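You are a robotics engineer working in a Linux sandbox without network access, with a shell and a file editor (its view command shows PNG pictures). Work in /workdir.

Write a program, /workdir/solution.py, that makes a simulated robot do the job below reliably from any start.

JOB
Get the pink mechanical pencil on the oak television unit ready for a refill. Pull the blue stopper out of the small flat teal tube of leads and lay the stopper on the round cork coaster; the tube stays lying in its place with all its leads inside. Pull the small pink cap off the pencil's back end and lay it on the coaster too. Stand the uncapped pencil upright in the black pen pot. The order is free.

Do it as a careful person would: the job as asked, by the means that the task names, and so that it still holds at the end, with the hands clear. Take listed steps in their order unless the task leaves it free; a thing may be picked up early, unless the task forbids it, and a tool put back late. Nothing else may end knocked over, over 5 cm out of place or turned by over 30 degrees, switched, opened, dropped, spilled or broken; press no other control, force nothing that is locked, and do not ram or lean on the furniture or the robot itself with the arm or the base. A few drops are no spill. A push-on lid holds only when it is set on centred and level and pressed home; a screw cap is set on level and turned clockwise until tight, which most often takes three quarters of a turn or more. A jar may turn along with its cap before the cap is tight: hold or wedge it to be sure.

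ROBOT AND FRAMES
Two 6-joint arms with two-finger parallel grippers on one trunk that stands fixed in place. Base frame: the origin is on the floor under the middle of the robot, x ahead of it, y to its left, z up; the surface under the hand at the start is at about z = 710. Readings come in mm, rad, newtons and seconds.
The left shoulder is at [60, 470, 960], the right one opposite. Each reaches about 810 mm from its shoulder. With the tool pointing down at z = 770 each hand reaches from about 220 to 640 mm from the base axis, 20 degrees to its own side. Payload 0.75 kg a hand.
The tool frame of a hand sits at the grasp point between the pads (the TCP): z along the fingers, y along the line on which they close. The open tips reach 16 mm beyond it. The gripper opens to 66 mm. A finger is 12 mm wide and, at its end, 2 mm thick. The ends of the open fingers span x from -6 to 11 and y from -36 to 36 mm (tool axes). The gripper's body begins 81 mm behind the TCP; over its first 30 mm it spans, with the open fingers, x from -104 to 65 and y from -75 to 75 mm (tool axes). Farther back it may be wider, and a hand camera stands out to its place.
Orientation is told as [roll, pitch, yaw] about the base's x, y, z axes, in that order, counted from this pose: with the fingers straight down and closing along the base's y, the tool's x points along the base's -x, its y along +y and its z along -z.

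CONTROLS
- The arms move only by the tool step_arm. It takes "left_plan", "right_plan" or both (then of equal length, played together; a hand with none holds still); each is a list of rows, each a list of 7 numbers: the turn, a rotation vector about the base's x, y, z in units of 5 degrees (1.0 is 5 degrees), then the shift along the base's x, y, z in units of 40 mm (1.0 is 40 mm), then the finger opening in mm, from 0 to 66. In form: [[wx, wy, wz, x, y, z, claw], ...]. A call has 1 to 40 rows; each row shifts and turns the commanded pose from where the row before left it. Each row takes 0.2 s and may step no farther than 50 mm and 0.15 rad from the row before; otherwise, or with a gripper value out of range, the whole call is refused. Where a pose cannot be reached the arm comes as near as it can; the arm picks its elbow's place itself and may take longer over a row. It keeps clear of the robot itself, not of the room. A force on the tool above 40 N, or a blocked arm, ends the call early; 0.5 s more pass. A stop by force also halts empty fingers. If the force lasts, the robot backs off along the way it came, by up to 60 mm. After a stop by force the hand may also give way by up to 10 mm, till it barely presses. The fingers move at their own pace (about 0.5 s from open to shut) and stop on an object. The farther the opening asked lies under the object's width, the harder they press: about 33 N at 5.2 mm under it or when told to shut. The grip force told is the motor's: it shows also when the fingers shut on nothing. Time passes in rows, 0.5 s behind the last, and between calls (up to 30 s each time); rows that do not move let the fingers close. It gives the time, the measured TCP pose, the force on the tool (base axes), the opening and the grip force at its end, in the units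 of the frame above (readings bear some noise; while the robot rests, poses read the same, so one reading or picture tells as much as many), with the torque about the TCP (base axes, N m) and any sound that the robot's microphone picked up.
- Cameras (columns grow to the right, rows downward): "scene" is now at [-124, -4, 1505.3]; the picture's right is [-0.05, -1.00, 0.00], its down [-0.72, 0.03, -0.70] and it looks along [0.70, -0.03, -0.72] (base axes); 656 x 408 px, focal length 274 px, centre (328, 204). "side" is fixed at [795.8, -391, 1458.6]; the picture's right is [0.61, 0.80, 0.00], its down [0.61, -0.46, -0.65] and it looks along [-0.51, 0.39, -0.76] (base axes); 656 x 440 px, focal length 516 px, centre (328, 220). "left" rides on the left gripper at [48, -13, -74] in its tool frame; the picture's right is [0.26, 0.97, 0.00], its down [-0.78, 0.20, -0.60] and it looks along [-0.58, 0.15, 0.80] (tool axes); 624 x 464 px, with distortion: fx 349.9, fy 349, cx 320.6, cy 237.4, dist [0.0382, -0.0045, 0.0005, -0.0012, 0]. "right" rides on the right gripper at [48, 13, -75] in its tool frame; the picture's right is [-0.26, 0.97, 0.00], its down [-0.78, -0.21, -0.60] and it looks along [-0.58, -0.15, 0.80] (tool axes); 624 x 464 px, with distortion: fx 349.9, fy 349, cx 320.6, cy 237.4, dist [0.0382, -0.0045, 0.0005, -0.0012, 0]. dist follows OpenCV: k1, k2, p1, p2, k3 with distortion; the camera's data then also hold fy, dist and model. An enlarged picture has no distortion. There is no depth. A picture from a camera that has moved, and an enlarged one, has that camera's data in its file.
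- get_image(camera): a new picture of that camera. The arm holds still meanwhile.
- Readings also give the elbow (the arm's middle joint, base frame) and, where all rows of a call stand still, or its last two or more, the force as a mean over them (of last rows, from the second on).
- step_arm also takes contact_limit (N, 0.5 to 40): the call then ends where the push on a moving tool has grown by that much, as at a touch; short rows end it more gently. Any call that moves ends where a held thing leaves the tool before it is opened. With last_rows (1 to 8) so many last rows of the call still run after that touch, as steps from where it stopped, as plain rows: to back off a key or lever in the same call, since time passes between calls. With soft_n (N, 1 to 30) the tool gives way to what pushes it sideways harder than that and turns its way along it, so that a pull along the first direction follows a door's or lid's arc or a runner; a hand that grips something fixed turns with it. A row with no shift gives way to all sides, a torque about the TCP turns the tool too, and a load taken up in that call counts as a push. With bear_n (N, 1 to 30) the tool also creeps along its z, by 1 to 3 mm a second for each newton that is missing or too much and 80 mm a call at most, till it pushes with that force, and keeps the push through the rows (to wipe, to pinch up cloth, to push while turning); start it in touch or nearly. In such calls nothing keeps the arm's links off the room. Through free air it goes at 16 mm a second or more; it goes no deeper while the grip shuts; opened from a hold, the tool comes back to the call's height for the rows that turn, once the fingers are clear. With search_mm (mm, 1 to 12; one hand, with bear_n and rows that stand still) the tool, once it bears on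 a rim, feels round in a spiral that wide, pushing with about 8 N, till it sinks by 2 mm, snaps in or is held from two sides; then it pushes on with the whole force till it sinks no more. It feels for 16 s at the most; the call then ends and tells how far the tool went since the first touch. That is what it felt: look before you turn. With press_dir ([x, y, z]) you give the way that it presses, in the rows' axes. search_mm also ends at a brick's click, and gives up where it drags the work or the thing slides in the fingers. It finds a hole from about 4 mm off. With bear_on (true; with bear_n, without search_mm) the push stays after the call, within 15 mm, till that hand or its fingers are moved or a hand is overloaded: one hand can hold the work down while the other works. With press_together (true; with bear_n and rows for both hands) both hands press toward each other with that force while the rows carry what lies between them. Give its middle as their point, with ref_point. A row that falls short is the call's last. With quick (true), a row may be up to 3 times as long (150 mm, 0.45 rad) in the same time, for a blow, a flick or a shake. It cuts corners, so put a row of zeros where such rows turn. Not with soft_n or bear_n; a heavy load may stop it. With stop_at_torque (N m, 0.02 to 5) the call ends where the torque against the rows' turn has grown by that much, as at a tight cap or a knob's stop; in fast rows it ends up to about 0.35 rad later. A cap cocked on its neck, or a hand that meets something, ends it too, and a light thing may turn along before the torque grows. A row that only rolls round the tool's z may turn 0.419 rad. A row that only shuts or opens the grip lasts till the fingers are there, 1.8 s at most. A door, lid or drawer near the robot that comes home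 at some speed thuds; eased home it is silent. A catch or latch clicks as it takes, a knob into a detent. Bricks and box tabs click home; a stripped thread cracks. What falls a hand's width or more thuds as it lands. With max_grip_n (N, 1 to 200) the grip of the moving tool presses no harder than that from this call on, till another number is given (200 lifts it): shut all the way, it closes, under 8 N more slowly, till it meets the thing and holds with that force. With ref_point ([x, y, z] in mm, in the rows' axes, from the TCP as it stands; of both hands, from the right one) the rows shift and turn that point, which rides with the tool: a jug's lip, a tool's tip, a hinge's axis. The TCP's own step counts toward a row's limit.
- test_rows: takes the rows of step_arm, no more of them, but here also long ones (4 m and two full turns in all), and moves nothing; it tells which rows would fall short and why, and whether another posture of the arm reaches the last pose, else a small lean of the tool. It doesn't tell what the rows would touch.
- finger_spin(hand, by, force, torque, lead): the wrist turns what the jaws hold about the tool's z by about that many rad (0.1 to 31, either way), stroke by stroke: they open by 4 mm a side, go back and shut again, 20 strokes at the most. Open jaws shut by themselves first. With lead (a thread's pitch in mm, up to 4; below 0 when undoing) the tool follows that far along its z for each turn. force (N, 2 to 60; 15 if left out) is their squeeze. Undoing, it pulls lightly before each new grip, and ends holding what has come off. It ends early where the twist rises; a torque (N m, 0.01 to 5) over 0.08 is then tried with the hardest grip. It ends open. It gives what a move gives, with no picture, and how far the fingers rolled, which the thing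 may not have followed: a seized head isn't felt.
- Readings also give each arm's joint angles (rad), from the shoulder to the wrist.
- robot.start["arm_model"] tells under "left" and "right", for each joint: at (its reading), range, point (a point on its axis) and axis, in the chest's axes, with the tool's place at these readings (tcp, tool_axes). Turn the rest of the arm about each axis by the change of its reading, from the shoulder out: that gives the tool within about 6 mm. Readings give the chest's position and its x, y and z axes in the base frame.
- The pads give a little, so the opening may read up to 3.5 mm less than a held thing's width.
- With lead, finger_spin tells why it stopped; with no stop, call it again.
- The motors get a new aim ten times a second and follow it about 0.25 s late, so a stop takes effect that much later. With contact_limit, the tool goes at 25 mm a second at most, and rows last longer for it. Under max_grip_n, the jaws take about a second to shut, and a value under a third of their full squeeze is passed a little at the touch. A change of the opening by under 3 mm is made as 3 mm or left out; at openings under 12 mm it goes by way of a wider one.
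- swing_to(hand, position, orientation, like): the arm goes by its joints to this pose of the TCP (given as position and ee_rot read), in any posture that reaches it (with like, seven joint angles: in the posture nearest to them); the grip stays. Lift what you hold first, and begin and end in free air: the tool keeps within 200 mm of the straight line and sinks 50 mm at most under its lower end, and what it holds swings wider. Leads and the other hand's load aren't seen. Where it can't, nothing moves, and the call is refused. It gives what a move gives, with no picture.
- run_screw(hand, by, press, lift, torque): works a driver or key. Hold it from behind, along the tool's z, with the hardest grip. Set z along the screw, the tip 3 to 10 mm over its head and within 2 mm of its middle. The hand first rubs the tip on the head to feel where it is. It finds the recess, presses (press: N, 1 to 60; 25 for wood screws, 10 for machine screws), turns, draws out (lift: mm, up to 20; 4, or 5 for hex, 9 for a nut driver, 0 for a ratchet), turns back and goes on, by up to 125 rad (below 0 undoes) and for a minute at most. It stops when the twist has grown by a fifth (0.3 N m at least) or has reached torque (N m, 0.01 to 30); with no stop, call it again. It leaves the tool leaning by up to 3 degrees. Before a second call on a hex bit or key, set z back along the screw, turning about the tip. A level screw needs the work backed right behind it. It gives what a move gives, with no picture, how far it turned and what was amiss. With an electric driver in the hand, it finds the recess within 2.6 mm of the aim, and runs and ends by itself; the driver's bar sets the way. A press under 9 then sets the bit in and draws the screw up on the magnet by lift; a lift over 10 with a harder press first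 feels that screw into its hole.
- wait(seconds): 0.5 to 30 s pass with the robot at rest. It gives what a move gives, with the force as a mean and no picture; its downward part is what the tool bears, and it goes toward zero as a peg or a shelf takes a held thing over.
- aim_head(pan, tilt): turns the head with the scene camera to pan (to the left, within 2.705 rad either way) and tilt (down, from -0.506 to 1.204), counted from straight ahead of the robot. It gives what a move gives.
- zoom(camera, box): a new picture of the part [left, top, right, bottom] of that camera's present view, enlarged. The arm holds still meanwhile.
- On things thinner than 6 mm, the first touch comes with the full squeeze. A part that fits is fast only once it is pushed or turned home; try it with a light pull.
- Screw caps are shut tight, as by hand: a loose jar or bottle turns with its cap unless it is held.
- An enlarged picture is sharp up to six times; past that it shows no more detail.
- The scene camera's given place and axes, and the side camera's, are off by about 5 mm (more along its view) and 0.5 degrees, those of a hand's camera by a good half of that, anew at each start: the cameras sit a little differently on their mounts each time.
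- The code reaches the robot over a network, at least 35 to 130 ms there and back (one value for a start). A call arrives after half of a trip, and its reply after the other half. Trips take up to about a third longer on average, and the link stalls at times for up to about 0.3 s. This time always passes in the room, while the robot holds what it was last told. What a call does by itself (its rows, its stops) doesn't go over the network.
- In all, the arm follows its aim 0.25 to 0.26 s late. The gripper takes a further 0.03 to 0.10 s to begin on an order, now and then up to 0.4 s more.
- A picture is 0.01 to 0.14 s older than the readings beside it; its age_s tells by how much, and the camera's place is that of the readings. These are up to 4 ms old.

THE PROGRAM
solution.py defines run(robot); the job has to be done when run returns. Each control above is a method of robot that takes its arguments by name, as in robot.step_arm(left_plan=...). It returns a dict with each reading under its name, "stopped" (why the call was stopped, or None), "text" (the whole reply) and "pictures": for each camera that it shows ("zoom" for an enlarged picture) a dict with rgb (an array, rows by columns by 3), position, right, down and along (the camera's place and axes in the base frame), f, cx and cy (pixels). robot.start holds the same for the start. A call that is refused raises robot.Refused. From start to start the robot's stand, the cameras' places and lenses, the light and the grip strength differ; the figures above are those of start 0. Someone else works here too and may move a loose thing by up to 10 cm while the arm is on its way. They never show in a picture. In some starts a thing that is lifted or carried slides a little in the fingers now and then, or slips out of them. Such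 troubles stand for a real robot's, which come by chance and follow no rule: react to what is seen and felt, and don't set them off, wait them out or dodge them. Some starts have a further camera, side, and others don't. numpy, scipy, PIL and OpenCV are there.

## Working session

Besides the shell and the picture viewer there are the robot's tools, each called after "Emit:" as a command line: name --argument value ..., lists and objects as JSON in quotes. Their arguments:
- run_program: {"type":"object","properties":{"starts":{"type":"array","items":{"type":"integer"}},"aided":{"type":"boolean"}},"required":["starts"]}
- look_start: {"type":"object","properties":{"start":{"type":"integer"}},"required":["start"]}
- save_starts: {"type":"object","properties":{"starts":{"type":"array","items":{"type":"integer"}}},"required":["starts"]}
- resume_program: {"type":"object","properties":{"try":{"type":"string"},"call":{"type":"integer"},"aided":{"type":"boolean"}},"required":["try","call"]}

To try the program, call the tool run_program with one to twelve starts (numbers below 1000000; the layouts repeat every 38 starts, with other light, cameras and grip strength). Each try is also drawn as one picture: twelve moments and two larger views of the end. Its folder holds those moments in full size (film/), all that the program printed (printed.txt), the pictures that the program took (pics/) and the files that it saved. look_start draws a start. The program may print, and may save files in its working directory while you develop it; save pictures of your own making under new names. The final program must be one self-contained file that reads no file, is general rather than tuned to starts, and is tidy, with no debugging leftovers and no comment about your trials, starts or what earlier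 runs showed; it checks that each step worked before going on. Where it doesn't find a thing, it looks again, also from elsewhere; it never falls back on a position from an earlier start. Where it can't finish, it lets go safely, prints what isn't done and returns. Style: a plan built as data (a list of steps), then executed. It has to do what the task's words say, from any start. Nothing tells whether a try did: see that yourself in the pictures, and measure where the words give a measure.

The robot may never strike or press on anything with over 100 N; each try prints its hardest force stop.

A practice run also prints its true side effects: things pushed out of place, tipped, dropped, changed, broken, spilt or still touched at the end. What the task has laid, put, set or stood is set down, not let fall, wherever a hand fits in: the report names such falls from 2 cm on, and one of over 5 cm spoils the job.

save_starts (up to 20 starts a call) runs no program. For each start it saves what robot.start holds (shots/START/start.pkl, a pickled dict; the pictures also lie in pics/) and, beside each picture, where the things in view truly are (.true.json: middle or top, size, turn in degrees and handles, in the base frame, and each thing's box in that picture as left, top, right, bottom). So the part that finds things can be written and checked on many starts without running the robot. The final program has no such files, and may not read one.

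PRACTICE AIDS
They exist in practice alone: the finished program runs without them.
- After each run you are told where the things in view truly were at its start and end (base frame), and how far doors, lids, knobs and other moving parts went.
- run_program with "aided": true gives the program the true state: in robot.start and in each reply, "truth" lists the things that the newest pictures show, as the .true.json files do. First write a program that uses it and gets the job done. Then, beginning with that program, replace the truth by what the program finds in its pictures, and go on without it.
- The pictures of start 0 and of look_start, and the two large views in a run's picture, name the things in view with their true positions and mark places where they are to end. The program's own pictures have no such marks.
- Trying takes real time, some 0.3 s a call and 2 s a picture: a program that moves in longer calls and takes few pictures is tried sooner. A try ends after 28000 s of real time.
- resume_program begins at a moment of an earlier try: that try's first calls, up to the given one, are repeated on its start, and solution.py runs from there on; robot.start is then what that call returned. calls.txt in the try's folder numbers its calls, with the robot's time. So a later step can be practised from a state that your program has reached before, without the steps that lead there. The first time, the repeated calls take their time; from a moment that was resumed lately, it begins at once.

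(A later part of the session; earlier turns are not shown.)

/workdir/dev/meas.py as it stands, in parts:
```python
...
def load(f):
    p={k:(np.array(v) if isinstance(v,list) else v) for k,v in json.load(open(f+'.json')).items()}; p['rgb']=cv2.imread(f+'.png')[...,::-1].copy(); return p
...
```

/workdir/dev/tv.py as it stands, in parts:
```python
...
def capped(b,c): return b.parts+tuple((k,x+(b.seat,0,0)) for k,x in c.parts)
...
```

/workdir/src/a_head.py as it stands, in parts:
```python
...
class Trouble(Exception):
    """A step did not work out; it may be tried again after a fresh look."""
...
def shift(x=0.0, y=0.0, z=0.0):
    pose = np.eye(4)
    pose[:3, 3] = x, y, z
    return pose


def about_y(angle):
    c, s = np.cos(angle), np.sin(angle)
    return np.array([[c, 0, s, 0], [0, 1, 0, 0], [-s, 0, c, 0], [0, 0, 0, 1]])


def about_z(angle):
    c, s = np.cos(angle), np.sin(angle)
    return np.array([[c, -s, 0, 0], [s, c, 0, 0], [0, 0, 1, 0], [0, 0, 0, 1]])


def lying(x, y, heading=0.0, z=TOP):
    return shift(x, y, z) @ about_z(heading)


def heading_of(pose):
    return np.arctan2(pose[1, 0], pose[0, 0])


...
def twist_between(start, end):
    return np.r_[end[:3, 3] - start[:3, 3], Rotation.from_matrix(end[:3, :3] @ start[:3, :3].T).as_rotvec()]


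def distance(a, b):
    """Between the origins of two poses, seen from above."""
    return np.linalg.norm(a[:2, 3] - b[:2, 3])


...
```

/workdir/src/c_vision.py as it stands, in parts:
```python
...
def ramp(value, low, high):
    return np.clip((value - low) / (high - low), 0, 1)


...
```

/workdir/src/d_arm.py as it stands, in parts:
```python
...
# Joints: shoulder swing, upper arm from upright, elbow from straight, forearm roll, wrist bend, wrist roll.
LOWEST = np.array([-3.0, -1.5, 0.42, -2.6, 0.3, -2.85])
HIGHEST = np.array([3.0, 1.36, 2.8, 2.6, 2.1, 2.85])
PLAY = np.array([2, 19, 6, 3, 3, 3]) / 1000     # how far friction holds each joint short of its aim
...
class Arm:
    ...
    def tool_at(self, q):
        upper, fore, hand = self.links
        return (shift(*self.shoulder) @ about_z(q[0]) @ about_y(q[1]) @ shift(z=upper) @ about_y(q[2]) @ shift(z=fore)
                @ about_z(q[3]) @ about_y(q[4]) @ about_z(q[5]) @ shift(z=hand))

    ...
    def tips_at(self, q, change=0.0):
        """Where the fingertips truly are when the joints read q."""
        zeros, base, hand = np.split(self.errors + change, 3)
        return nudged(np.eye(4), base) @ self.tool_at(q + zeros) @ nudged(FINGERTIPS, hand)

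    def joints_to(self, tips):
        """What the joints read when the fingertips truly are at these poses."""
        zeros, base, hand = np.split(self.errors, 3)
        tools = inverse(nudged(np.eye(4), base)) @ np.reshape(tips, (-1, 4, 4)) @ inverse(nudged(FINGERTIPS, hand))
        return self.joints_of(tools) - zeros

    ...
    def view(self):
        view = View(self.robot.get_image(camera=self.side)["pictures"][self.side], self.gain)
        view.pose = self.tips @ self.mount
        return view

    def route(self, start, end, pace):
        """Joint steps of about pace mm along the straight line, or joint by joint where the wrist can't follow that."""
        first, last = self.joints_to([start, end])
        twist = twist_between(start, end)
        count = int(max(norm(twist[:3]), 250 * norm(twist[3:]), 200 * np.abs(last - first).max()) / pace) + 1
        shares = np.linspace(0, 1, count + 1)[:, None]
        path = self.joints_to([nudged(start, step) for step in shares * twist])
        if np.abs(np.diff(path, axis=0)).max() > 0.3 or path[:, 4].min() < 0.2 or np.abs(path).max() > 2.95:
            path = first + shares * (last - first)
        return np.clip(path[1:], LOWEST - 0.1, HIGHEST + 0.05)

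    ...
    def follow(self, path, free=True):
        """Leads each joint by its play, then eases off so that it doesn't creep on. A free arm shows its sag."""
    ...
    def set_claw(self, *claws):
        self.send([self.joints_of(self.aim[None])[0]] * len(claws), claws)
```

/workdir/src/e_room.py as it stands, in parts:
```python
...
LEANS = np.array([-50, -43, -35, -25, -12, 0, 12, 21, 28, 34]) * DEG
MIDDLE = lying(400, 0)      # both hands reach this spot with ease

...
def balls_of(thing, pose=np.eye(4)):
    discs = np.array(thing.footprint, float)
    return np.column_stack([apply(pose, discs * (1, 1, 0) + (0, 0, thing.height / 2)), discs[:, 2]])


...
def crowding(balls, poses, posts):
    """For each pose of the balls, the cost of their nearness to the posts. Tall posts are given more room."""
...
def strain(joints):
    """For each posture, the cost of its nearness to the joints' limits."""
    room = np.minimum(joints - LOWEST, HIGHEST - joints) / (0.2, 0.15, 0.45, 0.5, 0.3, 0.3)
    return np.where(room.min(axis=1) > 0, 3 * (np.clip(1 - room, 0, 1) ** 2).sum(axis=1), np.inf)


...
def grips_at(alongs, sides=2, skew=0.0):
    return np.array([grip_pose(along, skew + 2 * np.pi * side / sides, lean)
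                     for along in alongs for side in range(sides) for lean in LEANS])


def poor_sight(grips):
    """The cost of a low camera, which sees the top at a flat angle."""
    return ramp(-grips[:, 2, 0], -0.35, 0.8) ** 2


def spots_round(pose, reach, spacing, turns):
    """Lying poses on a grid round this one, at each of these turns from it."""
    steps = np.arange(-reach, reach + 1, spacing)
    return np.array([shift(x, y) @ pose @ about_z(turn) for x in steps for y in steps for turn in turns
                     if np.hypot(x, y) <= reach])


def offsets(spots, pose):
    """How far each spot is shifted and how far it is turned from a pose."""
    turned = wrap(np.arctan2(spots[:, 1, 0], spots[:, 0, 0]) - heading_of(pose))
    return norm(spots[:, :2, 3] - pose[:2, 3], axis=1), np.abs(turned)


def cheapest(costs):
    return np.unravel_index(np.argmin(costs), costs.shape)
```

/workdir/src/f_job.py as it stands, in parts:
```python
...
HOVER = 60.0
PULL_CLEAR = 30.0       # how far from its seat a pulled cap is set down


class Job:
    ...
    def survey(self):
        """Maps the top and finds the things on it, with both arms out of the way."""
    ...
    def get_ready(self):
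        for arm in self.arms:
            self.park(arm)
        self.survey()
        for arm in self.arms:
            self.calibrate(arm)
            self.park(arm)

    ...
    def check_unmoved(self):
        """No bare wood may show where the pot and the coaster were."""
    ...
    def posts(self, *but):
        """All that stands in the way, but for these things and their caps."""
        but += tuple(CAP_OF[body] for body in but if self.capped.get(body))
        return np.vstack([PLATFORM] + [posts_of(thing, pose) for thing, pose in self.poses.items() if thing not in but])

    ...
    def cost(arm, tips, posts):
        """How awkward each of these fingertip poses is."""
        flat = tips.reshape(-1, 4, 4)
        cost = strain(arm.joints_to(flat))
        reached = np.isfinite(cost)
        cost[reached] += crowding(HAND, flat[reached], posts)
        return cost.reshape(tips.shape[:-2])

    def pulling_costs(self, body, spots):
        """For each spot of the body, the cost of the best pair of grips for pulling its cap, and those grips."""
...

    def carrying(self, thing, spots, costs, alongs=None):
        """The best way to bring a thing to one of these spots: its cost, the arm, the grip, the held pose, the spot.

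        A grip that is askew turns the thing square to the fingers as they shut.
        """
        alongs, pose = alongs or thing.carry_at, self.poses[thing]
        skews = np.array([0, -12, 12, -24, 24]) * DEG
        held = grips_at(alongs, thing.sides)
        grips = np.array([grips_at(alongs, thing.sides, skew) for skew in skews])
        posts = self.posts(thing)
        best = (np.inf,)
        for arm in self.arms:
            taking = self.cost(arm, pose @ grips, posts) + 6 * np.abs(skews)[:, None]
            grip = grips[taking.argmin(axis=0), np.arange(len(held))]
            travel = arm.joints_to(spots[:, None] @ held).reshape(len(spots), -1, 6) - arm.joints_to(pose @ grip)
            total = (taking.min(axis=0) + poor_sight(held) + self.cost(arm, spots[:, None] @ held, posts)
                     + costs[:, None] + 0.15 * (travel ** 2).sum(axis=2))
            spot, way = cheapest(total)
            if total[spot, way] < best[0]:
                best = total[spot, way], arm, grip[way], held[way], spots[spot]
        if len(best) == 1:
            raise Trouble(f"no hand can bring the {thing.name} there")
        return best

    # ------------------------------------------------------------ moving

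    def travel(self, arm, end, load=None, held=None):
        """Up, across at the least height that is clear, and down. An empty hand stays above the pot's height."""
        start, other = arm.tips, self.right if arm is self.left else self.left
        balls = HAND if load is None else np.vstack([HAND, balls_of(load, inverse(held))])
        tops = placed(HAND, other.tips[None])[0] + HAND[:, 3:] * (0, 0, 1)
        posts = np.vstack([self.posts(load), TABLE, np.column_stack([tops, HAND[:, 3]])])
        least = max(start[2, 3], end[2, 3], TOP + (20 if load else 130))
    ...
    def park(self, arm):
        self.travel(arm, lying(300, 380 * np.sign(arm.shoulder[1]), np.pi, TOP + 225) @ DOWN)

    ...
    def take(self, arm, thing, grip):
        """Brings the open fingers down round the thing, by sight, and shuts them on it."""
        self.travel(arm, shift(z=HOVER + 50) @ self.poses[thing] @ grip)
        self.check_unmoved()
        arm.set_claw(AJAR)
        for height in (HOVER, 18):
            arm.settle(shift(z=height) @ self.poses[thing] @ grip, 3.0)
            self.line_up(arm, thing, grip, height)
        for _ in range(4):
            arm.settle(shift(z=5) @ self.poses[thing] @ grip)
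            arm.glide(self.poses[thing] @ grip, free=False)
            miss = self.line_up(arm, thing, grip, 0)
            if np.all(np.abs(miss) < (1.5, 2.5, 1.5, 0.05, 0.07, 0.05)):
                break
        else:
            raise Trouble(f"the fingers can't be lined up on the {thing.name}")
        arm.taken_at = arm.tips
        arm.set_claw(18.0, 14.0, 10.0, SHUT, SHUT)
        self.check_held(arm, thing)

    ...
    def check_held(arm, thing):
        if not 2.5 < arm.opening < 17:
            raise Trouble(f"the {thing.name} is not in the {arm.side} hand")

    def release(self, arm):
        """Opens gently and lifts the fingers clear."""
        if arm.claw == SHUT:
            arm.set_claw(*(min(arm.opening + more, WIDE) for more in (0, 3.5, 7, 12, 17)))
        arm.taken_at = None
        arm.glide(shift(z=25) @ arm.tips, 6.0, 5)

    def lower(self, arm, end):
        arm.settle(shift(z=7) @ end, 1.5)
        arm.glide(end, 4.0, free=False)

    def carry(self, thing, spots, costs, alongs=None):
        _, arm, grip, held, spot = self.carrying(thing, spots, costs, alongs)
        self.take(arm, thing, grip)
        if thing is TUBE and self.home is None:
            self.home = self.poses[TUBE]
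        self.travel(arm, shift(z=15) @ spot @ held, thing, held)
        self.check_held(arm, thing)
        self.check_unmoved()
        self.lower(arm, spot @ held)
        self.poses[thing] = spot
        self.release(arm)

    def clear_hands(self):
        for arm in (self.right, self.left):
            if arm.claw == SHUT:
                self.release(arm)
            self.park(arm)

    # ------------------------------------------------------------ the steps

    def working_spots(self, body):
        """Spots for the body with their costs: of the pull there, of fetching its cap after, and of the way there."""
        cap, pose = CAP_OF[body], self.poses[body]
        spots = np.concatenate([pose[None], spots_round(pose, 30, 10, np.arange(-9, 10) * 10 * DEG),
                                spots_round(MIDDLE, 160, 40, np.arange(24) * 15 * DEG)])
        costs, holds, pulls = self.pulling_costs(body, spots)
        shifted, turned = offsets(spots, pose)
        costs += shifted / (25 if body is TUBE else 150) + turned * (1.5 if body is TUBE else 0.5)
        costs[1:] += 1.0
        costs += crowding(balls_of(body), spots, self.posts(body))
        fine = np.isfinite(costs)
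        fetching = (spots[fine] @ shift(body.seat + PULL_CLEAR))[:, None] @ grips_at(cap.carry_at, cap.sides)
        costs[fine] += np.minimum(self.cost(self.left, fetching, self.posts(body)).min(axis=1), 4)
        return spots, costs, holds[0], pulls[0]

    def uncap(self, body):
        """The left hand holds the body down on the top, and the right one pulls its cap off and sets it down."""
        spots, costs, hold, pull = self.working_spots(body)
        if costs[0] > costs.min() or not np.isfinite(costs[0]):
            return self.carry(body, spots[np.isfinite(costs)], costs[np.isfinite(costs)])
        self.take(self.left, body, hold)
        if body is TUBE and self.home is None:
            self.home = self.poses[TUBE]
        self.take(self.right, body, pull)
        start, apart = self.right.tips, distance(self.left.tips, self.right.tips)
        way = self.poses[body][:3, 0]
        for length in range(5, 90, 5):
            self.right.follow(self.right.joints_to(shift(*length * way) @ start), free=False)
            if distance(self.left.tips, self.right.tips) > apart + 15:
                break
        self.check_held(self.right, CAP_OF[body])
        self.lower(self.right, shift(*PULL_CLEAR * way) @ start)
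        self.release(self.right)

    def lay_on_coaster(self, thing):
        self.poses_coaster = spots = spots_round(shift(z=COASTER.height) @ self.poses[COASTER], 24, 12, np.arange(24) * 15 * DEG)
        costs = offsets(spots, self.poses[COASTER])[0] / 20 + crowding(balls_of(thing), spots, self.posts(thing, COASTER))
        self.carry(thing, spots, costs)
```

```bash
cd /workdir; python3 - <<'E'
s=open('src/f_job.py').read()
a=s.index('    def carrying(self'); b=s.index('    # ------------------------------------------------------------ moving')
s=s[:a]+'''    def laying_costs(self, arm, thing, spots, held):
        """The cost of setting a thing down, for each spot and each way of holding it."""
        return self.cost(arm, spots[:, None] @ held, self.posts(thing, COASTER))

    def carrying(self, thing, spots, costs, alongs=None):
        """The best way to bring a thing to one of these spots: its cost, the arm, the grip, the held pose, the spot.

        A grip that is askew turns the thing square to the fingers as they shut.
        """
        alongs, pose = alongs or thing.carry_at, self.poses[thing]
        skews = np.array([0, -12, 12, -24, 24]) * DEG
        held = grips_at(alongs, thing.sides)
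        askew = np.array([grips_at(alongs, thing.sides, skew) for skew in skews])
        shortlist = np.argsort(costs)[:1500]
        spots, costs, best = spots[shortlist], costs[shortlist], (np.inf,)
        for arm in self.arms:
            taking = self.cost(arm, pose @ askew, self.posts(thing)) + 6 * np.abs(skews)[:, None]
            grips = askew[taking.argmin(axis=0), np.arange(len(held))]
            total = taking.min(axis=0) + poor_sight(held) + self.laying_costs(arm, thing, spots, held) + costs[:, None]
            total += turning(arm.joints_to(pose @ grips), arm.joints_to(spots[:, None] @ held).reshape(*total.shape, 6))
            spot, way = cheapest(total)
            if total[spot, way] < best[0]:
                best = total[spot, way], arm, grips[way], held[way], spots[spot]
        if len(best) == 1:
            raise Trouble(f"no hand can bring the {thing.name} there")
        return best

    def working_spots(self, body):
        """Spots where both hands can get at a body, and their costs. The first is where it lies."""
        pose = self.poses[body]
        spots = np.concatenate([pose[None], spots_round(pose, 60, 10, np.arange(-9, 10) * 10 * DEG),
                                spots_round(MIDDLE, 160, 32, ALL_ROUND)])
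        shifted, turned = offsets(spots, pose)
        upset = shifted / 25 + 2 * ramp(shifted, 40, 50) + turned if body is TUBE else shifted / 150 + turned / 2
        costs = self.pulling_costs(body, spots)[0] + crowding(balls_of(body), spots, self.posts(body)) + upset
        costs[0] -= 1.5
        return spots, costs

    def coaster_spots(self, cap):
        """Spots on the coaster, and dearer ones on the top from which a hand can bring the cap there."""
        coaster, held = self.poses[COASTER], grips_at(cap.carry_at, cap.sides)
        on = spots_round(shift(z=COASTER.height) @ coaster, 36, 9, ALL_ROUND)
        on_costs = (offsets(on, coaster)[0] / 24) ** 2 + crowding(balls_of(cap), on, self.posts(cap, COASTER))
        off = spots_round(MIDDLE, 120, 20, ALL_ROUND)
        onward = [self.cost(arm, off[:, None] @ held, self.posts(cap)) + poor_sight(held)
                  + (self.laying_costs(arm, cap, on, held) + on_costs[:, None]).min(axis=0) for arm in self.arms]
        off_costs = np.minimum(np.min(onward, axis=(0, 2)), 20) + 3
        off_costs += crowding(balls_of(cap) + (0, 0, 0, 12), off, self.posts(cap))
        return np.concatenate([on, off]), np.concatenate([on_costs, off_costs])

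'''+s[b:]
a=s.index('    def carry(self'); b=s.index('    def clear_hands')
s=s[:a]+'''    def set_down(self, arm, thing, held, spot):
        self.travel(arm, shift(z=15) @ spot @ held, thing, held)
        self.check_held(arm, thing)
        self.check_unmoved()
        self.lower(arm, spot @ held)
        self.poses[thing] = spot
        self.release(arm)

    def carry(self, thing, spots, costs, alongs=None):
        _, arm, grip, held, spot = self.carrying(thing, spots, costs, alongs)
        self.take(arm, thing, grip)
        self.set_down(arm, thing, held, spot)

'''+s[b:]
s=s.replace('''        arm.taken_at = arm.tips
        arm.set_claw(18.0''','''        if thing is TUBE and self.home is None:
            self.home = self.poses[TUBE]
        arm.taken_at = arm.tips
        arm.set_claw(18.0''')
a=s.index('    # ------------------------------------------------------------ the steps')
s=s[:a]+'''    # ------------------------------------------------------------ the steps

    def uncap(self, body):
        """The left hand holds the body on the top, and the right one pulls its cap off and sets it down.

        A body that they can't both get at is only moved to where they can.
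        """
        cap = CAP_OF[body]
        spots, costs = self.working_spots(body)
        if costs[0] > costs.min() or np.isinf(costs[0]):
            return self.carry(body, spots[1:], costs[1:])
        _, (hold,), (pull,) = self.pulling_costs(body, spots[:1])
        self.take(self.left, body, hold)
        self.take(self.right, body, pull)
        self.pull(body)
        self.release(self.left)
        self.park(self.left)
        held = shift(-body.seat) @ pull
        spots, costs = self.coaster_spots(cap)
        costs += self.laying_costs(self.right, cap, spots, held[None])[:, 0]
        costs += turning(self.right.joints, self.right.joints_to(spots @ held)) + offsets(spots, self.right.tips)[0] / 200
        self.set_down(self.right, cap, held, spots[np.argmin(costs)])

    def pull(self, body):
        start, apart = self.right.tips, distance(self.left.tips, self.right.tips)
        way = self.poses[body][:3, 0]
        for length in range(5, 90, 5):
            self.right.follow(self.right.joints_to(shift(*length * way) @ start), free=False)
            if distance(self.left.tips, self.right.tips) > apart + 18:
                break
        else:
            raise Trouble(f"the {CAP_OF[body].name} won't come off")
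        self.check_held(self.right, CAP_OF[body])
        self.capped[body] = False
        self.right.taken_at = shift(*25 * way) @ start

    def is_uncapped(self, body):
        return not self.capped[body]

    def lay_on_coaster(self, cap):
        self.carry(cap, *self.coaster_spots(cap))

    def is_on_coaster(self, cap):
        return distance(self.poses[cap], self.poses[COASTER]) < 42

    def put_back(self, tube):
        spots = spots_round(self.home, 12, 4, np.arange(-4, 5) * 5 * DEG)
        shifted, turned = offsets(spots, self.home)
        self.carry(tube, spots, shifted / 2 + turned / (3 * DEG))

    def is_in_place(self, tube):
        if self.home is None:
            return True
        (shifted,), (turned,) = offsets(self.poses[tube][None], self.home)
        return shifted < 8 and turned < 10 * DEG

    def stand_in_pot(self, pencil):
        upright = shift(z=70) @ about_y(-np.pi / 2) @ shift(z=-5.3)
        spots = np.array([self.poses[POT] @ about_z(turn) @ upright for turn in ALL_ROUND])
        self.carry(pencil, spots, np.zeros(len(spots)), (36, 42))
        self.potted = True

    def is_in_pot(self, pencil):
        return getattr(self, "potted", False)


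@dataclass(frozen=True)
class Step:
    words: str
    things: tuple       # what has to be in sight; the step works on the first
    is_done: object
    do: object


PLAN = [
    Step("pull the stopper out of the tube", (TUBE, STOPPER, COASTER), Job.is_uncapped, Job.uncap),
    Step("lay the stopper on the coaster", (STOPPER, COASTER), Job.is_on_coaster, Job.lay_on_coaster),
    Step("leave the tube lying in its place", (TUBE,), Job.is_in_place, Job.put_back),
    Step("pull the cap off the pencil", (PENCIL, CAP, COASTER), Job.is_uncapped, Job.uncap),
    Step("lay the cap on the coaster", (CAP, COASTER), Job.is_on_coaster, Job.lay_on_coaster),
    Step("stand the pencil in the pot", (PENCIL, POT), Job.is_in_pot, Job.stand_in_pot),
]


def run(robot):
    job = Job(robot)
    job.get_ready()
    for step in PLAN:
        for _ in range(3):
            if not all(thing in job.poses for thing in step.things):
                print("missing", step.words)
                break
            if step.is_done(job, step.things[0]):
                break
            try:
                step.do(job, step.things[0])
            except Trouble as trouble:
                print(f"{step.words}: {trouble}")
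            job.clear_hands()
            job.survey()
'''
s=s.replace("PULL_CLEAR = 30.0       # how far from its seat a pulled cap is set down\n","")
open('src/f_job.py','w').write(s)
s=open('src/e_room.py').read()
s=s.replace('''def poor_sight''','''def turning(joints, later):
    return 0.15 * ((later - joints) ** 2).sum(axis=-1)


def poor_sight''').replace("MIDDLE = ","ALL_ROUND = np.arange(24) * 15 * DEG\nMIDDLE = ")
s=s.replace("(0.2, 0.15, 0.45, 0.5, 0.3, 0.3)","(0.2, 0.15, 0.45, 0.5, 0.35, 0.3)")
open('src/e_room.py','w').write(s)
s=open('src/d_arm.py').read()
s=s.replace("0.42, -2.6, 0.3, -2.85","0.42, -2.6, 0.2, -2.85").replace("[3.0, 1.36,","[3.0, 1.39,").replace("path[:, 4].min() < 0.2","path[:, 4].min() < 0.15").replace("LOWEST - 0.1, HIGHEST + 0.05","LOWEST - 0.08, HIGHEST + 0.02")
open('src/d_arm.py','w').write(s)
E
cat > dev/plan.py <<'E'
import sys,pickle,time,glob
exec(''.join(open(f).read()+'\n' for f in sorted(glob.glob('src/[a-f]_*.py'))))
np.set_printoptions(linewidth=200,suppress=True,precision=2)
class R: start=pickle.load(open('shots/0/start.pkl','rb'))
def xyh(p): return '(%.0f,%.0f,%.0f°)'%(*p[:2,3],heading_of(p)/DEG)
def gs(g): return '[x%.0f f%.0f l%.0f]'%(g[0,3],heading_of(g)/DEG,np.arcsin(g[2,0])/DEG)
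def layout(o):
    J=Job(R); J.poses={TUBE:lying(416+o[0],120+o[1],np.pi),PENCIL:lying(470+o[0],-63+o[1],-np.pi/2),COASTER:lying(560+o[0],50+o[1]),POT:lying(590+o[0],-150+o[1])}
    J.capped={TUBE:True,PENCIL:True}; J.out=[]
    def take(arm,thing,grip):
        q=arm.joints_to(J.poses[thing]@grip)[0]; J.out.append('take %s %s %s %s q%s'%(arm.side[0],thing.name,xyh(J.poses[thing]),gs(grip),q[1:]))
        J.worst=max(J.worst,strain(q[None])[0])
        if thing is TUBE and J.home is None: J.home=J.poses[TUBE]
        T=arm.tool_at(q); arm.read_tool=lambda:T
    def set_down(arm,thing,held,spot):
        q=arm.joints_to(spot@held)[0]; J.out.append('   lay %s %s q%s'%(thing.name,xyh(spot),q[1:])); J.poses[thing]=spot; J.worst=max(J.worst,strain(q[None])[0])
    def pull(body): J.capped[body]=False
    J.worst=0; J.take,J.set_down,J.pull=take,set_down,pull; J.release=J.park=lambda a:0
    return J
def sim(J):
    for b,c in CAP_OF.items(): J.poses[c]=J.poses[b]@shift(b.seat)
    ok=True
    for step in PLAN:
        for i in range(4):
            if step.is_done(J,step.things[0]): break
            try: step.do(J,step.things[0])
            except Trouble as e: J.out.append('TROUBLE %s'%e); ok=False; break
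            for b,c in CAP_OF.items():
                if J.capped[b]: J.poses[c]=J.poses[b]@shift(b.seat)
        else: J.out.append('TROUBLE loops '+step.words); ok=False
    return ok
if __name__=='__main__':
  for o in ((0,0),(50,50),(100,0),(50,0)):
    J=layout(o); t=time.time(); sim(J); print(o,'%.1fs'%(time.time()-t),'worst %.1f'%J.worst); print('\n'.join(J.out))
E
python3 dev/plan.py
```

```text
(0, 0) 21.0s worst 0.3
take l lead tube (416,120,180°) [x12 f0 l12] q[ 1.13  1.03 -0.15  1.14 -0.65]
   lay lead tube (416,120,-140°) q[ 1.07  1.17 -0.25  0.96 -1.25]
take l lead tube (416,120,-140°) [x-24 f0 l28] q[ 1.18  1.01 -0.5   1.18 -0.98]
take r lead tube (416,120,-140°) [x38 f180 l34] q[ 1.25  0.91 -0.52  0.49 -2.31]
   lay stopper (400,60,-150°) q[ 1.2   1.03 -0.69  0.51 -2.02]
take l stopper (400,60,-150°) [x0 f180 l34] q[1.21 1.01 0.68 1.09 1.13]
   lay stopper (560,50,165°) q[1.25 0.88 0.57 0.55 2.19]
take l lead tube (416,120,-140°) [x12 f0 l12] q[ 1.07  1.17 -0.25  0.96 -1.25]
   lay lead tube (416,120,180°) q[ 1.13  1.03 -0.15  1.14 -0.65]
take r pencil (470,-63,-90°) [x-25 f180 l12] q[1.26 0.76 0.18 0.98 2.23]
   lay pencil (440,-63,-90°) q[1.18 0.93 0.19 0.89 2.25]
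take l pencil (440,-63,-90°) [x-28 f0 l34] q[ 1.25  0.92 -0.7   0.66 -1.86]
take r pencil (440,-63,-90°) [x70 f180 l21] q[0.98 1.41 0.54 0.61 1.74]
   lay pencil cap (380,-80,-90°) q[0.95 1.48 0.54 0.52 1.89]
take l pencil cap (380,-80,-90°) [x0 f0 l34] q[ 1.23  0.96 -0.67  0.57 -1.99]
   lay pencil cap (551,77,-75°) q[ 1.22  0.95 -0.71  0.65 -1.87]
take r pencil (440,-63,-90°) [x42 f180 l34] q[1.01 1.44 1.01 0.59 1.3 ]
   lay pencil (595,-151,-15°) q[ 1.05  1.12 -1.26  0.86  1.88]
(50, 50) 19.2s worst 1.6
take l lead tube (466,170,180°) [x12 f0 l12] q[ 1.16  0.97 -0.13  1.19 -0.54]
   lay lead tube (446,140,-140°) q[ 1.1   1.1  -0.24  1.   -1.2 ]
take l lead tube (446,140,-140°) [x-24 f0 l28] q[ 1.24  0.89 -0.47  1.26 -0.97]
take r lead tube (446,140,-140°) [x38 f0 l-43] q[ 1.33  0.8  -0.76  0.4   1.02]
   lay stopper (420,80,-150°) q[ 1.26  0.95 -0.99  0.47  1.39]
take l stopper (420,80,-150°) [x0 f180 l34] q[1.18 1.06 0.71 1.04 1.15]
   lay stopper (610,100,165°) q[1.26 0.85 0.46 0.51 2.39]
take l lead tube (446,140,-140°) [x12 f0 l12] q[ 1.1   1.1  -0.24  1.   -1.2 ]
   lay lead tube (466,170,180°) q[ 1.16  0.97 -0.13  1.19 -0.54]
take l pencil (520,-13,-90°) [x-25 f12 l34] q[ 1.29  0.83 -0.64  0.65 -2.  ]
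   lay pencil (490,-3,-90°) q[ 1.25  0.92 -0.73  0.73 -1.72]
take l pencil (490,-3,-90°) [x-28 f0 l34] q[ 1.24  0.93 -0.73  0.73 -1.71]
take r pencil (490,-3,-90°) [x70 f180 l21] q[1.18 0.97 0.41 0.81 1.95]
   lay pencil cap (440,-40,-75°) q[1.18 0.97 0.43 0.87 1.77]
take l pencil cap (440,-40,-75°) [x0 f0 l28] q[ 1.23  0.91 -0.38  0.59 -2.42]
   lay pencil cap (601,127,-60°) q[ 1.25  0.84 -0.42  0.67 -2.29]
take r pencil (490,-3,-90°) [x42 f180 l34] q[1.2  1.01 0.77 0.72 1.64]
   lay pencil (645,-100,0°) q[ 1.17  0.87 -1.19  0.65  1.58]
(100, 0) 18.2s worst 4.5
take l lead tube (516,120,180°) [x12 f180 l0] q[ 1.26  0.75 -0.    1.13  2.47]
   lay lead tube (476,110,-110°) q[ 1.23  0.81 -0.    1.1   1.18]
take l lead tube (476,110,-110°) [x-24 f0 l28] q[ 1.16  1.06 -0.61  0.95 -1.33]
take r lead tube (476,110,-110°) [x38 f180 l34] q[1.33 0.74 0.38 0.54 2.51]
   lay stopper (440,40,-90°) q[1.26 0.89 0.69 0.66 1.88]
take l stopper (440,40,-90°) [x0 f180 l-43] q[ 1.11  1.3  -1.24  0.61  1.94]
   lay stopper (633,68,-45°) q[ 1.34  0.75 -0.45  0.34  0.59]
take l lead tube (476,110,-110°) [x12 f180 l0] q[ 1.23  0.81 -0.    1.1   1.18]
   lay lead tube (516,120,180°) q[ 1.26  0.75 -0.    1.13  2.47]
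take r pencil (570,-63,-90°) [x12 f156 l34] q[1.25 0.91 0.63 0.57 2.07]
   lay pencil (464,-32,-90°) q[1.14 1.14 0.83 0.65 1.58]
take l pencil (464,-32,-90°) [x-28 f0 l34] q[ 1.23  0.94 -0.73  0.69 -1.77]
take r pencil (464,-32,-90°) [x70 f180 l21] q[1.07 1.21 0.47 0.7  1.85]
   lay pencil cap (400,-80,-90°) q[0.98 1.41 0.52 0.57 1.9 ]
take l pencil cap (400,-80,-90°) [x0 f180 l-50] q[ 1.26  1.04 -1.38  0.54  1.86]
   lay pencil cap (660,86,-45°) q[ 1.37  0.76 -0.94  0.27  1.1 ]
take r pencil (464,-32,-90°) [x42 f180 l34] q[1.1  1.24 0.89 0.64 1.47]
   lay pencil (695,-150,0°) q[ 1.2   0.81 -1.14  0.55  1.45]
(50, 0) 19.8s worst 3.3
take l lead tube (466,120,180°) [x-12 f180 l28] q[1.03 1.35 0.73 0.55 1.71]
   lay lead tube (446,110,-140°) q[1.17 1.02 0.57 1.05 1.2 ]
take l lead tube (446,110,-140°) [x-24 f0 l21] q[ 1.24  0.84 -0.37  1.2  -1.1 ]
take r lead tube (446,110,-140°) [x38 f180 l34] q[ 1.26  0.88 -0.45  0.48 -2.43]
   lay stopper (420,40,-165°) q[ 1.23  0.94 -0.73  0.68 -1.79]
take l stopper (420,40,-165°) [x0 f180 l34] q[1.19 1.04 0.75 0.92 1.32]
   lay stopper (592,68,165°) q[1.29 0.8  0.49 0.57 2.32]
take l lead tube (446,110,-140°) [x-12 f180 l28] q[1.17 1.02 0.57 1.05 1.2 ]
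   lay lead tube (466,120,180°) q[1.03 1.35 0.73 0.55 1.71]
take r pencil (520,-63,-90°) [x-25 f168 l28] q[1.26 0.85 0.49 0.71 2.1 ]
   lay pencil (470,-33,-90°) q[1.24 0.89 0.54 0.76 1.94]
take l pencil (470,-33,-90°) [x-28 f0 l34] q[ 1.25  0.91 -0.71  0.7  -1.79]
take r pencil (470,-33,-90°) [x70 f180 l21] q[1.08 1.18 0.46 0.72 1.85]
   lay pencil cap (420,-60,-90°) q[1.05 1.25 0.46 0.64 1.97]
take l pencil cap (420,-60,-90°) [x0 f180 l-43] q[ 1.25  0.98 -1.04  0.57  1.56]
   lay pencil cap (619,41,-45°) q[ 1.36  0.72 -0.34  0.34  0.44]
take r pencil (470,-33,-90°) [x42 f180 l34] q[1.11 1.22 0.87 0.65 1.49]
   lay pencil (645,-151,-15°) q[ 1.17  0.86 -1.17  0.85  1.7 ]
```

```bash
cd /workdir; cat > dev/tail.py <<'E'


# ======== development tracer
import pickle, traceback, time
np.set_printoptions(linewidth=220, suppress=True, precision=1)
_T = dict(f=None, robot=None, n=0, truth={}, views=[], job=None)
def note(*a):
    if _T['f'] is None: _T['f'] = open('trace.txt', 'w')
    print('#%d' % _T['n'], *a, file=_T['f'], flush=True)
def _xyh(p): return '(%.1f,%.1f,%.1f,%.1f°)' % (*p[:3, 3], heading_of(p) / DEG)
def _tw(t): return '%s %s°' % (t[:3], t[3:] / DEG)
class _R:
    def __init__(s, r): s.r = r; s.start = r.start; s.Refused = r.Refused
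    def __getattr__(s, k):
        f = getattr(s.r, k)
        def g(**kw):
            _T['n'] += 1
            r = f(**kw)
            for t in r.get('truth') or []: _T['truth'][t['name']] = (_T['n'], t)
            if r.get('stopped'): note('STOPPED', r['stopped'])
            for l in r['text'].split('\n'):
                if k == 'step_arm' and not l.startswith(('clock', 'left_', 'right_', 'chest', 'head pan', 'left joints', 'right joints', 'truth')): note('TEXT', l[:250])
            return r
        return g
def _wrap(cls, name, before=None, after=None):
    f = getattr(cls, name)
    def g(self, *a, **k):
        c = before(self, *a, **k) if before else None
        r = f(self, *a, **k)
        if after: after(self, r, c, *a, **k)
        return r
    setattr(cls, name, g)
def _follow(self, r, c, path, free=True):
    rd = self.readings
    note('  ', self.side[0], 'n%d' % len(path), 'F' if free else 'c', _xyh(self.tips), 'miss', _tw(twist_between(self.tips_at(path[-1]), self.tips)), 'sag', (self.sag * 1e3).round().astype(int), 'F', np.round(rd[self.side + '_contact_force']).astype(int), 'o', self.opening,
         *(('other', _xyh(o.tips), np.round(rd[o.side + '_contact_force']).astype(int), o.opening) for o in _T['job'].arms if o is not self and o.claw == SHUT), 't%.0f' % rd['clock'])
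_wrap(Arm, 'follow', after=_follow)
_wrap(Arm, 'set_claw', after=lambda s, r, c, *a: note('claw', s.side[0], np.round(a, 1), '->', s.opening, s.readings[s.side + '_grasp_force'], _xyh(s.tips)))
_wrap(Arm, 'learn', before=lambda s, seen, cov: note('learn', s.side[0], _tw(twist_between(s.tips, seen)), 'sd', np.sqrt(np.diag(cov))[:3]))
_wrap(TableMap, 'align', after=lambda s, r, c, *a: note('align cc %.2f' % r[1]))
def _keep(kind, view, **k):
    _T['views'].append(dict(kind=kind, n=_T['n'], picture=view.picture, pose=view.pose.copy(), truth=dict(_T['truth']), **k))
def _loc(view, r, c, parts, guess, *a, **k):
    if not a and not k: note('locate %.2f' % r[1], _xyh(r[0]), 'moved', _xyh(inverse(guess) @ r[0])); _keep('hand', view, guess=guess, found=r, parts=parts)
_wrap(View, 'locate', after=_loc)
_wrap(Job, 'line_up', after=lambda s, r, c, arm, thing, grip, h: note('line_up', arm.side[0], thing.name, h, _tw(r)))
_wrap(Job, 'take', before=lambda s, arm, thing, g: note('TAKE', arm.side, thing.name, _xyh(s.poses[thing]), 'x%.0f f%.0f l%.0f' % (g[0, 3], heading_of(g) / DEG, np.arcsin(g[2, 0]) / DEG), np.round(arm.joints_to(s.poses[thing] @ g)[0] * 100)))
_wrap(Job, 'set_down', before=lambda s, arm, thing, held, spot: note('SET', arm.side, thing.name, _xyh(spot), np.round(arm.joints_to(spot @ held)[0] * 100)))
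_wrap(Job, 'pull', before=lambda s, b: note('PULL', b.name))
_wrap(Job, 'calibrate', after=lambda s, r, c, arm: note('CAL', arm.side, arm.errors[:6] * 1e3, arm.errors[6:9], arm.mount[:3, 3]))
def _survey(s, r, c):
    note('SURVEY', *('%s%s' % (t.name, _xyh(p)) for t, p in s.poses.items()), [b.name for b in s.capped if s.capped[b]])
    if _T['truth']: note('TRUTH', *('%s%s y%.0f t%.0f' % (k, t['centre'], t.get('yaw', 0), t.get('tilt', 0)) for k, (n, t) in _T['truth'].items() if n > _T['n'] - 4 and 'button' not in k))
    for v in s.map.views: _keep('scene', v, poses={t.name: p for t, p in s.poses.items()})
_wrap(Job, 'survey', after=_survey)
_wrap(Job, '__init__', after=lambda s, r, c, robot: _T.update(job=s))
_run, _print = run, print
def run(robot):
    t = time.time()
    try: _run(_R(robot))
    except Exception: print(traceback.format_exc()[-1500:])
    finally:
        for a in _T['job'].arms: note('END', a.side, a.errors[:6] * 1e3, a.errors[6:9])
        note('real %.0f s, cpu %.0f' % (time.time() - t, time.process_time()))
        pickle.dump(_T['views'], open('views.pkl', 'wb'))
_ti = Trouble.__init__
def _tinit(s, *a): _ti(s, *a); note('TROUBLE', *a)
Trouble.__init__ = _tinit
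E
cat > build.sh <<'E'
#!/bin/bash
cd /workdir
python3 - "$@" <<'P'
import glob,sys
s='\n\n\n'.join(open(f).read().strip('\n') for f in sorted(glob.glob('src/*.py')))+'\n'
if 'final' not in sys.argv: s+=open('dev/tail.py').read()
for a in sys.argv[1:]:
    if a.endswith('.py'): s+=open(a).read()
compile(s,'solution.py','exec'); open('solution.py','w').write(s); print(s.count('\n'),'lines')
P
E
chmod +x build.sh; ./build.sh; df -h . | tail -1
```

```text
1052 lines
/dev/vda        252G  2.0G   80G   3% /
```

Emit:
run_program --starts '[0]' --aided true

```text
start 0: the program ran to its end; ended at 630 s after 405 calls; force stops 0; side effects: lead tube was pushed out of place; picture: runs/009_start0/film.png
truly, at the start (base frame, mm): lead tube middle [415.0, 120.0, 713.0], turned -90.0 degrees; pink pencil button middle [469.0, -129.0, 715.0], slid to -0.0 (shut 0.0, open 3.0); mechanical pencil middle [470.0, -61.0, 716.0], turned 0.0 degrees; pen pot middle [590.0, -150.0, 759.0], turned -90.0 degrees; lead tube cap middle [380.0, 120.0, 713.0], turned -90.0 degrees; fine pencil lead middle [416.0, 118.0, 712.0], turned -90.0 degrees; coaster middle [560.0, 50.0, 713.0], turned -90.0 degrees; pencil cap middle [469.0, -133.0, 715.0], turned 0.0 degrees
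truly, at the end (base frame, mm): lead tube middle [583.0, 43.0, 719.0], turned -104.0 degrees; pink pencil button middle [440.0, -119.0, 715.0], slid to -0.0 (shut 0.0, open 3.0); mechanical pencil middle [440.0, -51.0, 716.0], turned 0.0 degrees; pen pot middle [590.0, -150.0, 759.0], turned -90.0 degrees; pencil cap middle [440.0, -123.0, 715.0], turned 0.0 degrees
truly, parts that move: pink pencil button slides from 0 (shut) to 3 (open) mm: -0 at the start, -0 to -0 on the way, -0 at the end
pull the stopper out of the tube: the left hand can't find its place over the top
pull the stopper out of the tube: the left hand can't find its place over the top
lay the stopper on the coaster: the fingers can't be lined up on the stopper
leave the tube lying in its place: no hand can bring the lead tube there
leave the tube lying in its place: no hand can bring the lead tube there
leave the tube lying in its place: no hand can bring the lead tube there
pull the cap off the pencil: the left hand can't find its place over the top
pull the cap off the pencil: the left hand can't find its place over the top
lay the cap on the coaster: the right hand can't find its place over the top
lay the cap on the coaster: the right hand can't find its place over the top
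lay the cap on the coaster: the right hand can't find its place over the top
stand the pencil in the pot: the right hand can't find its place over the top
stand the pencil in the pot: the right hand can't find its place over the top
stand the pencil in the pot: the right hand can't find its place over the top
```

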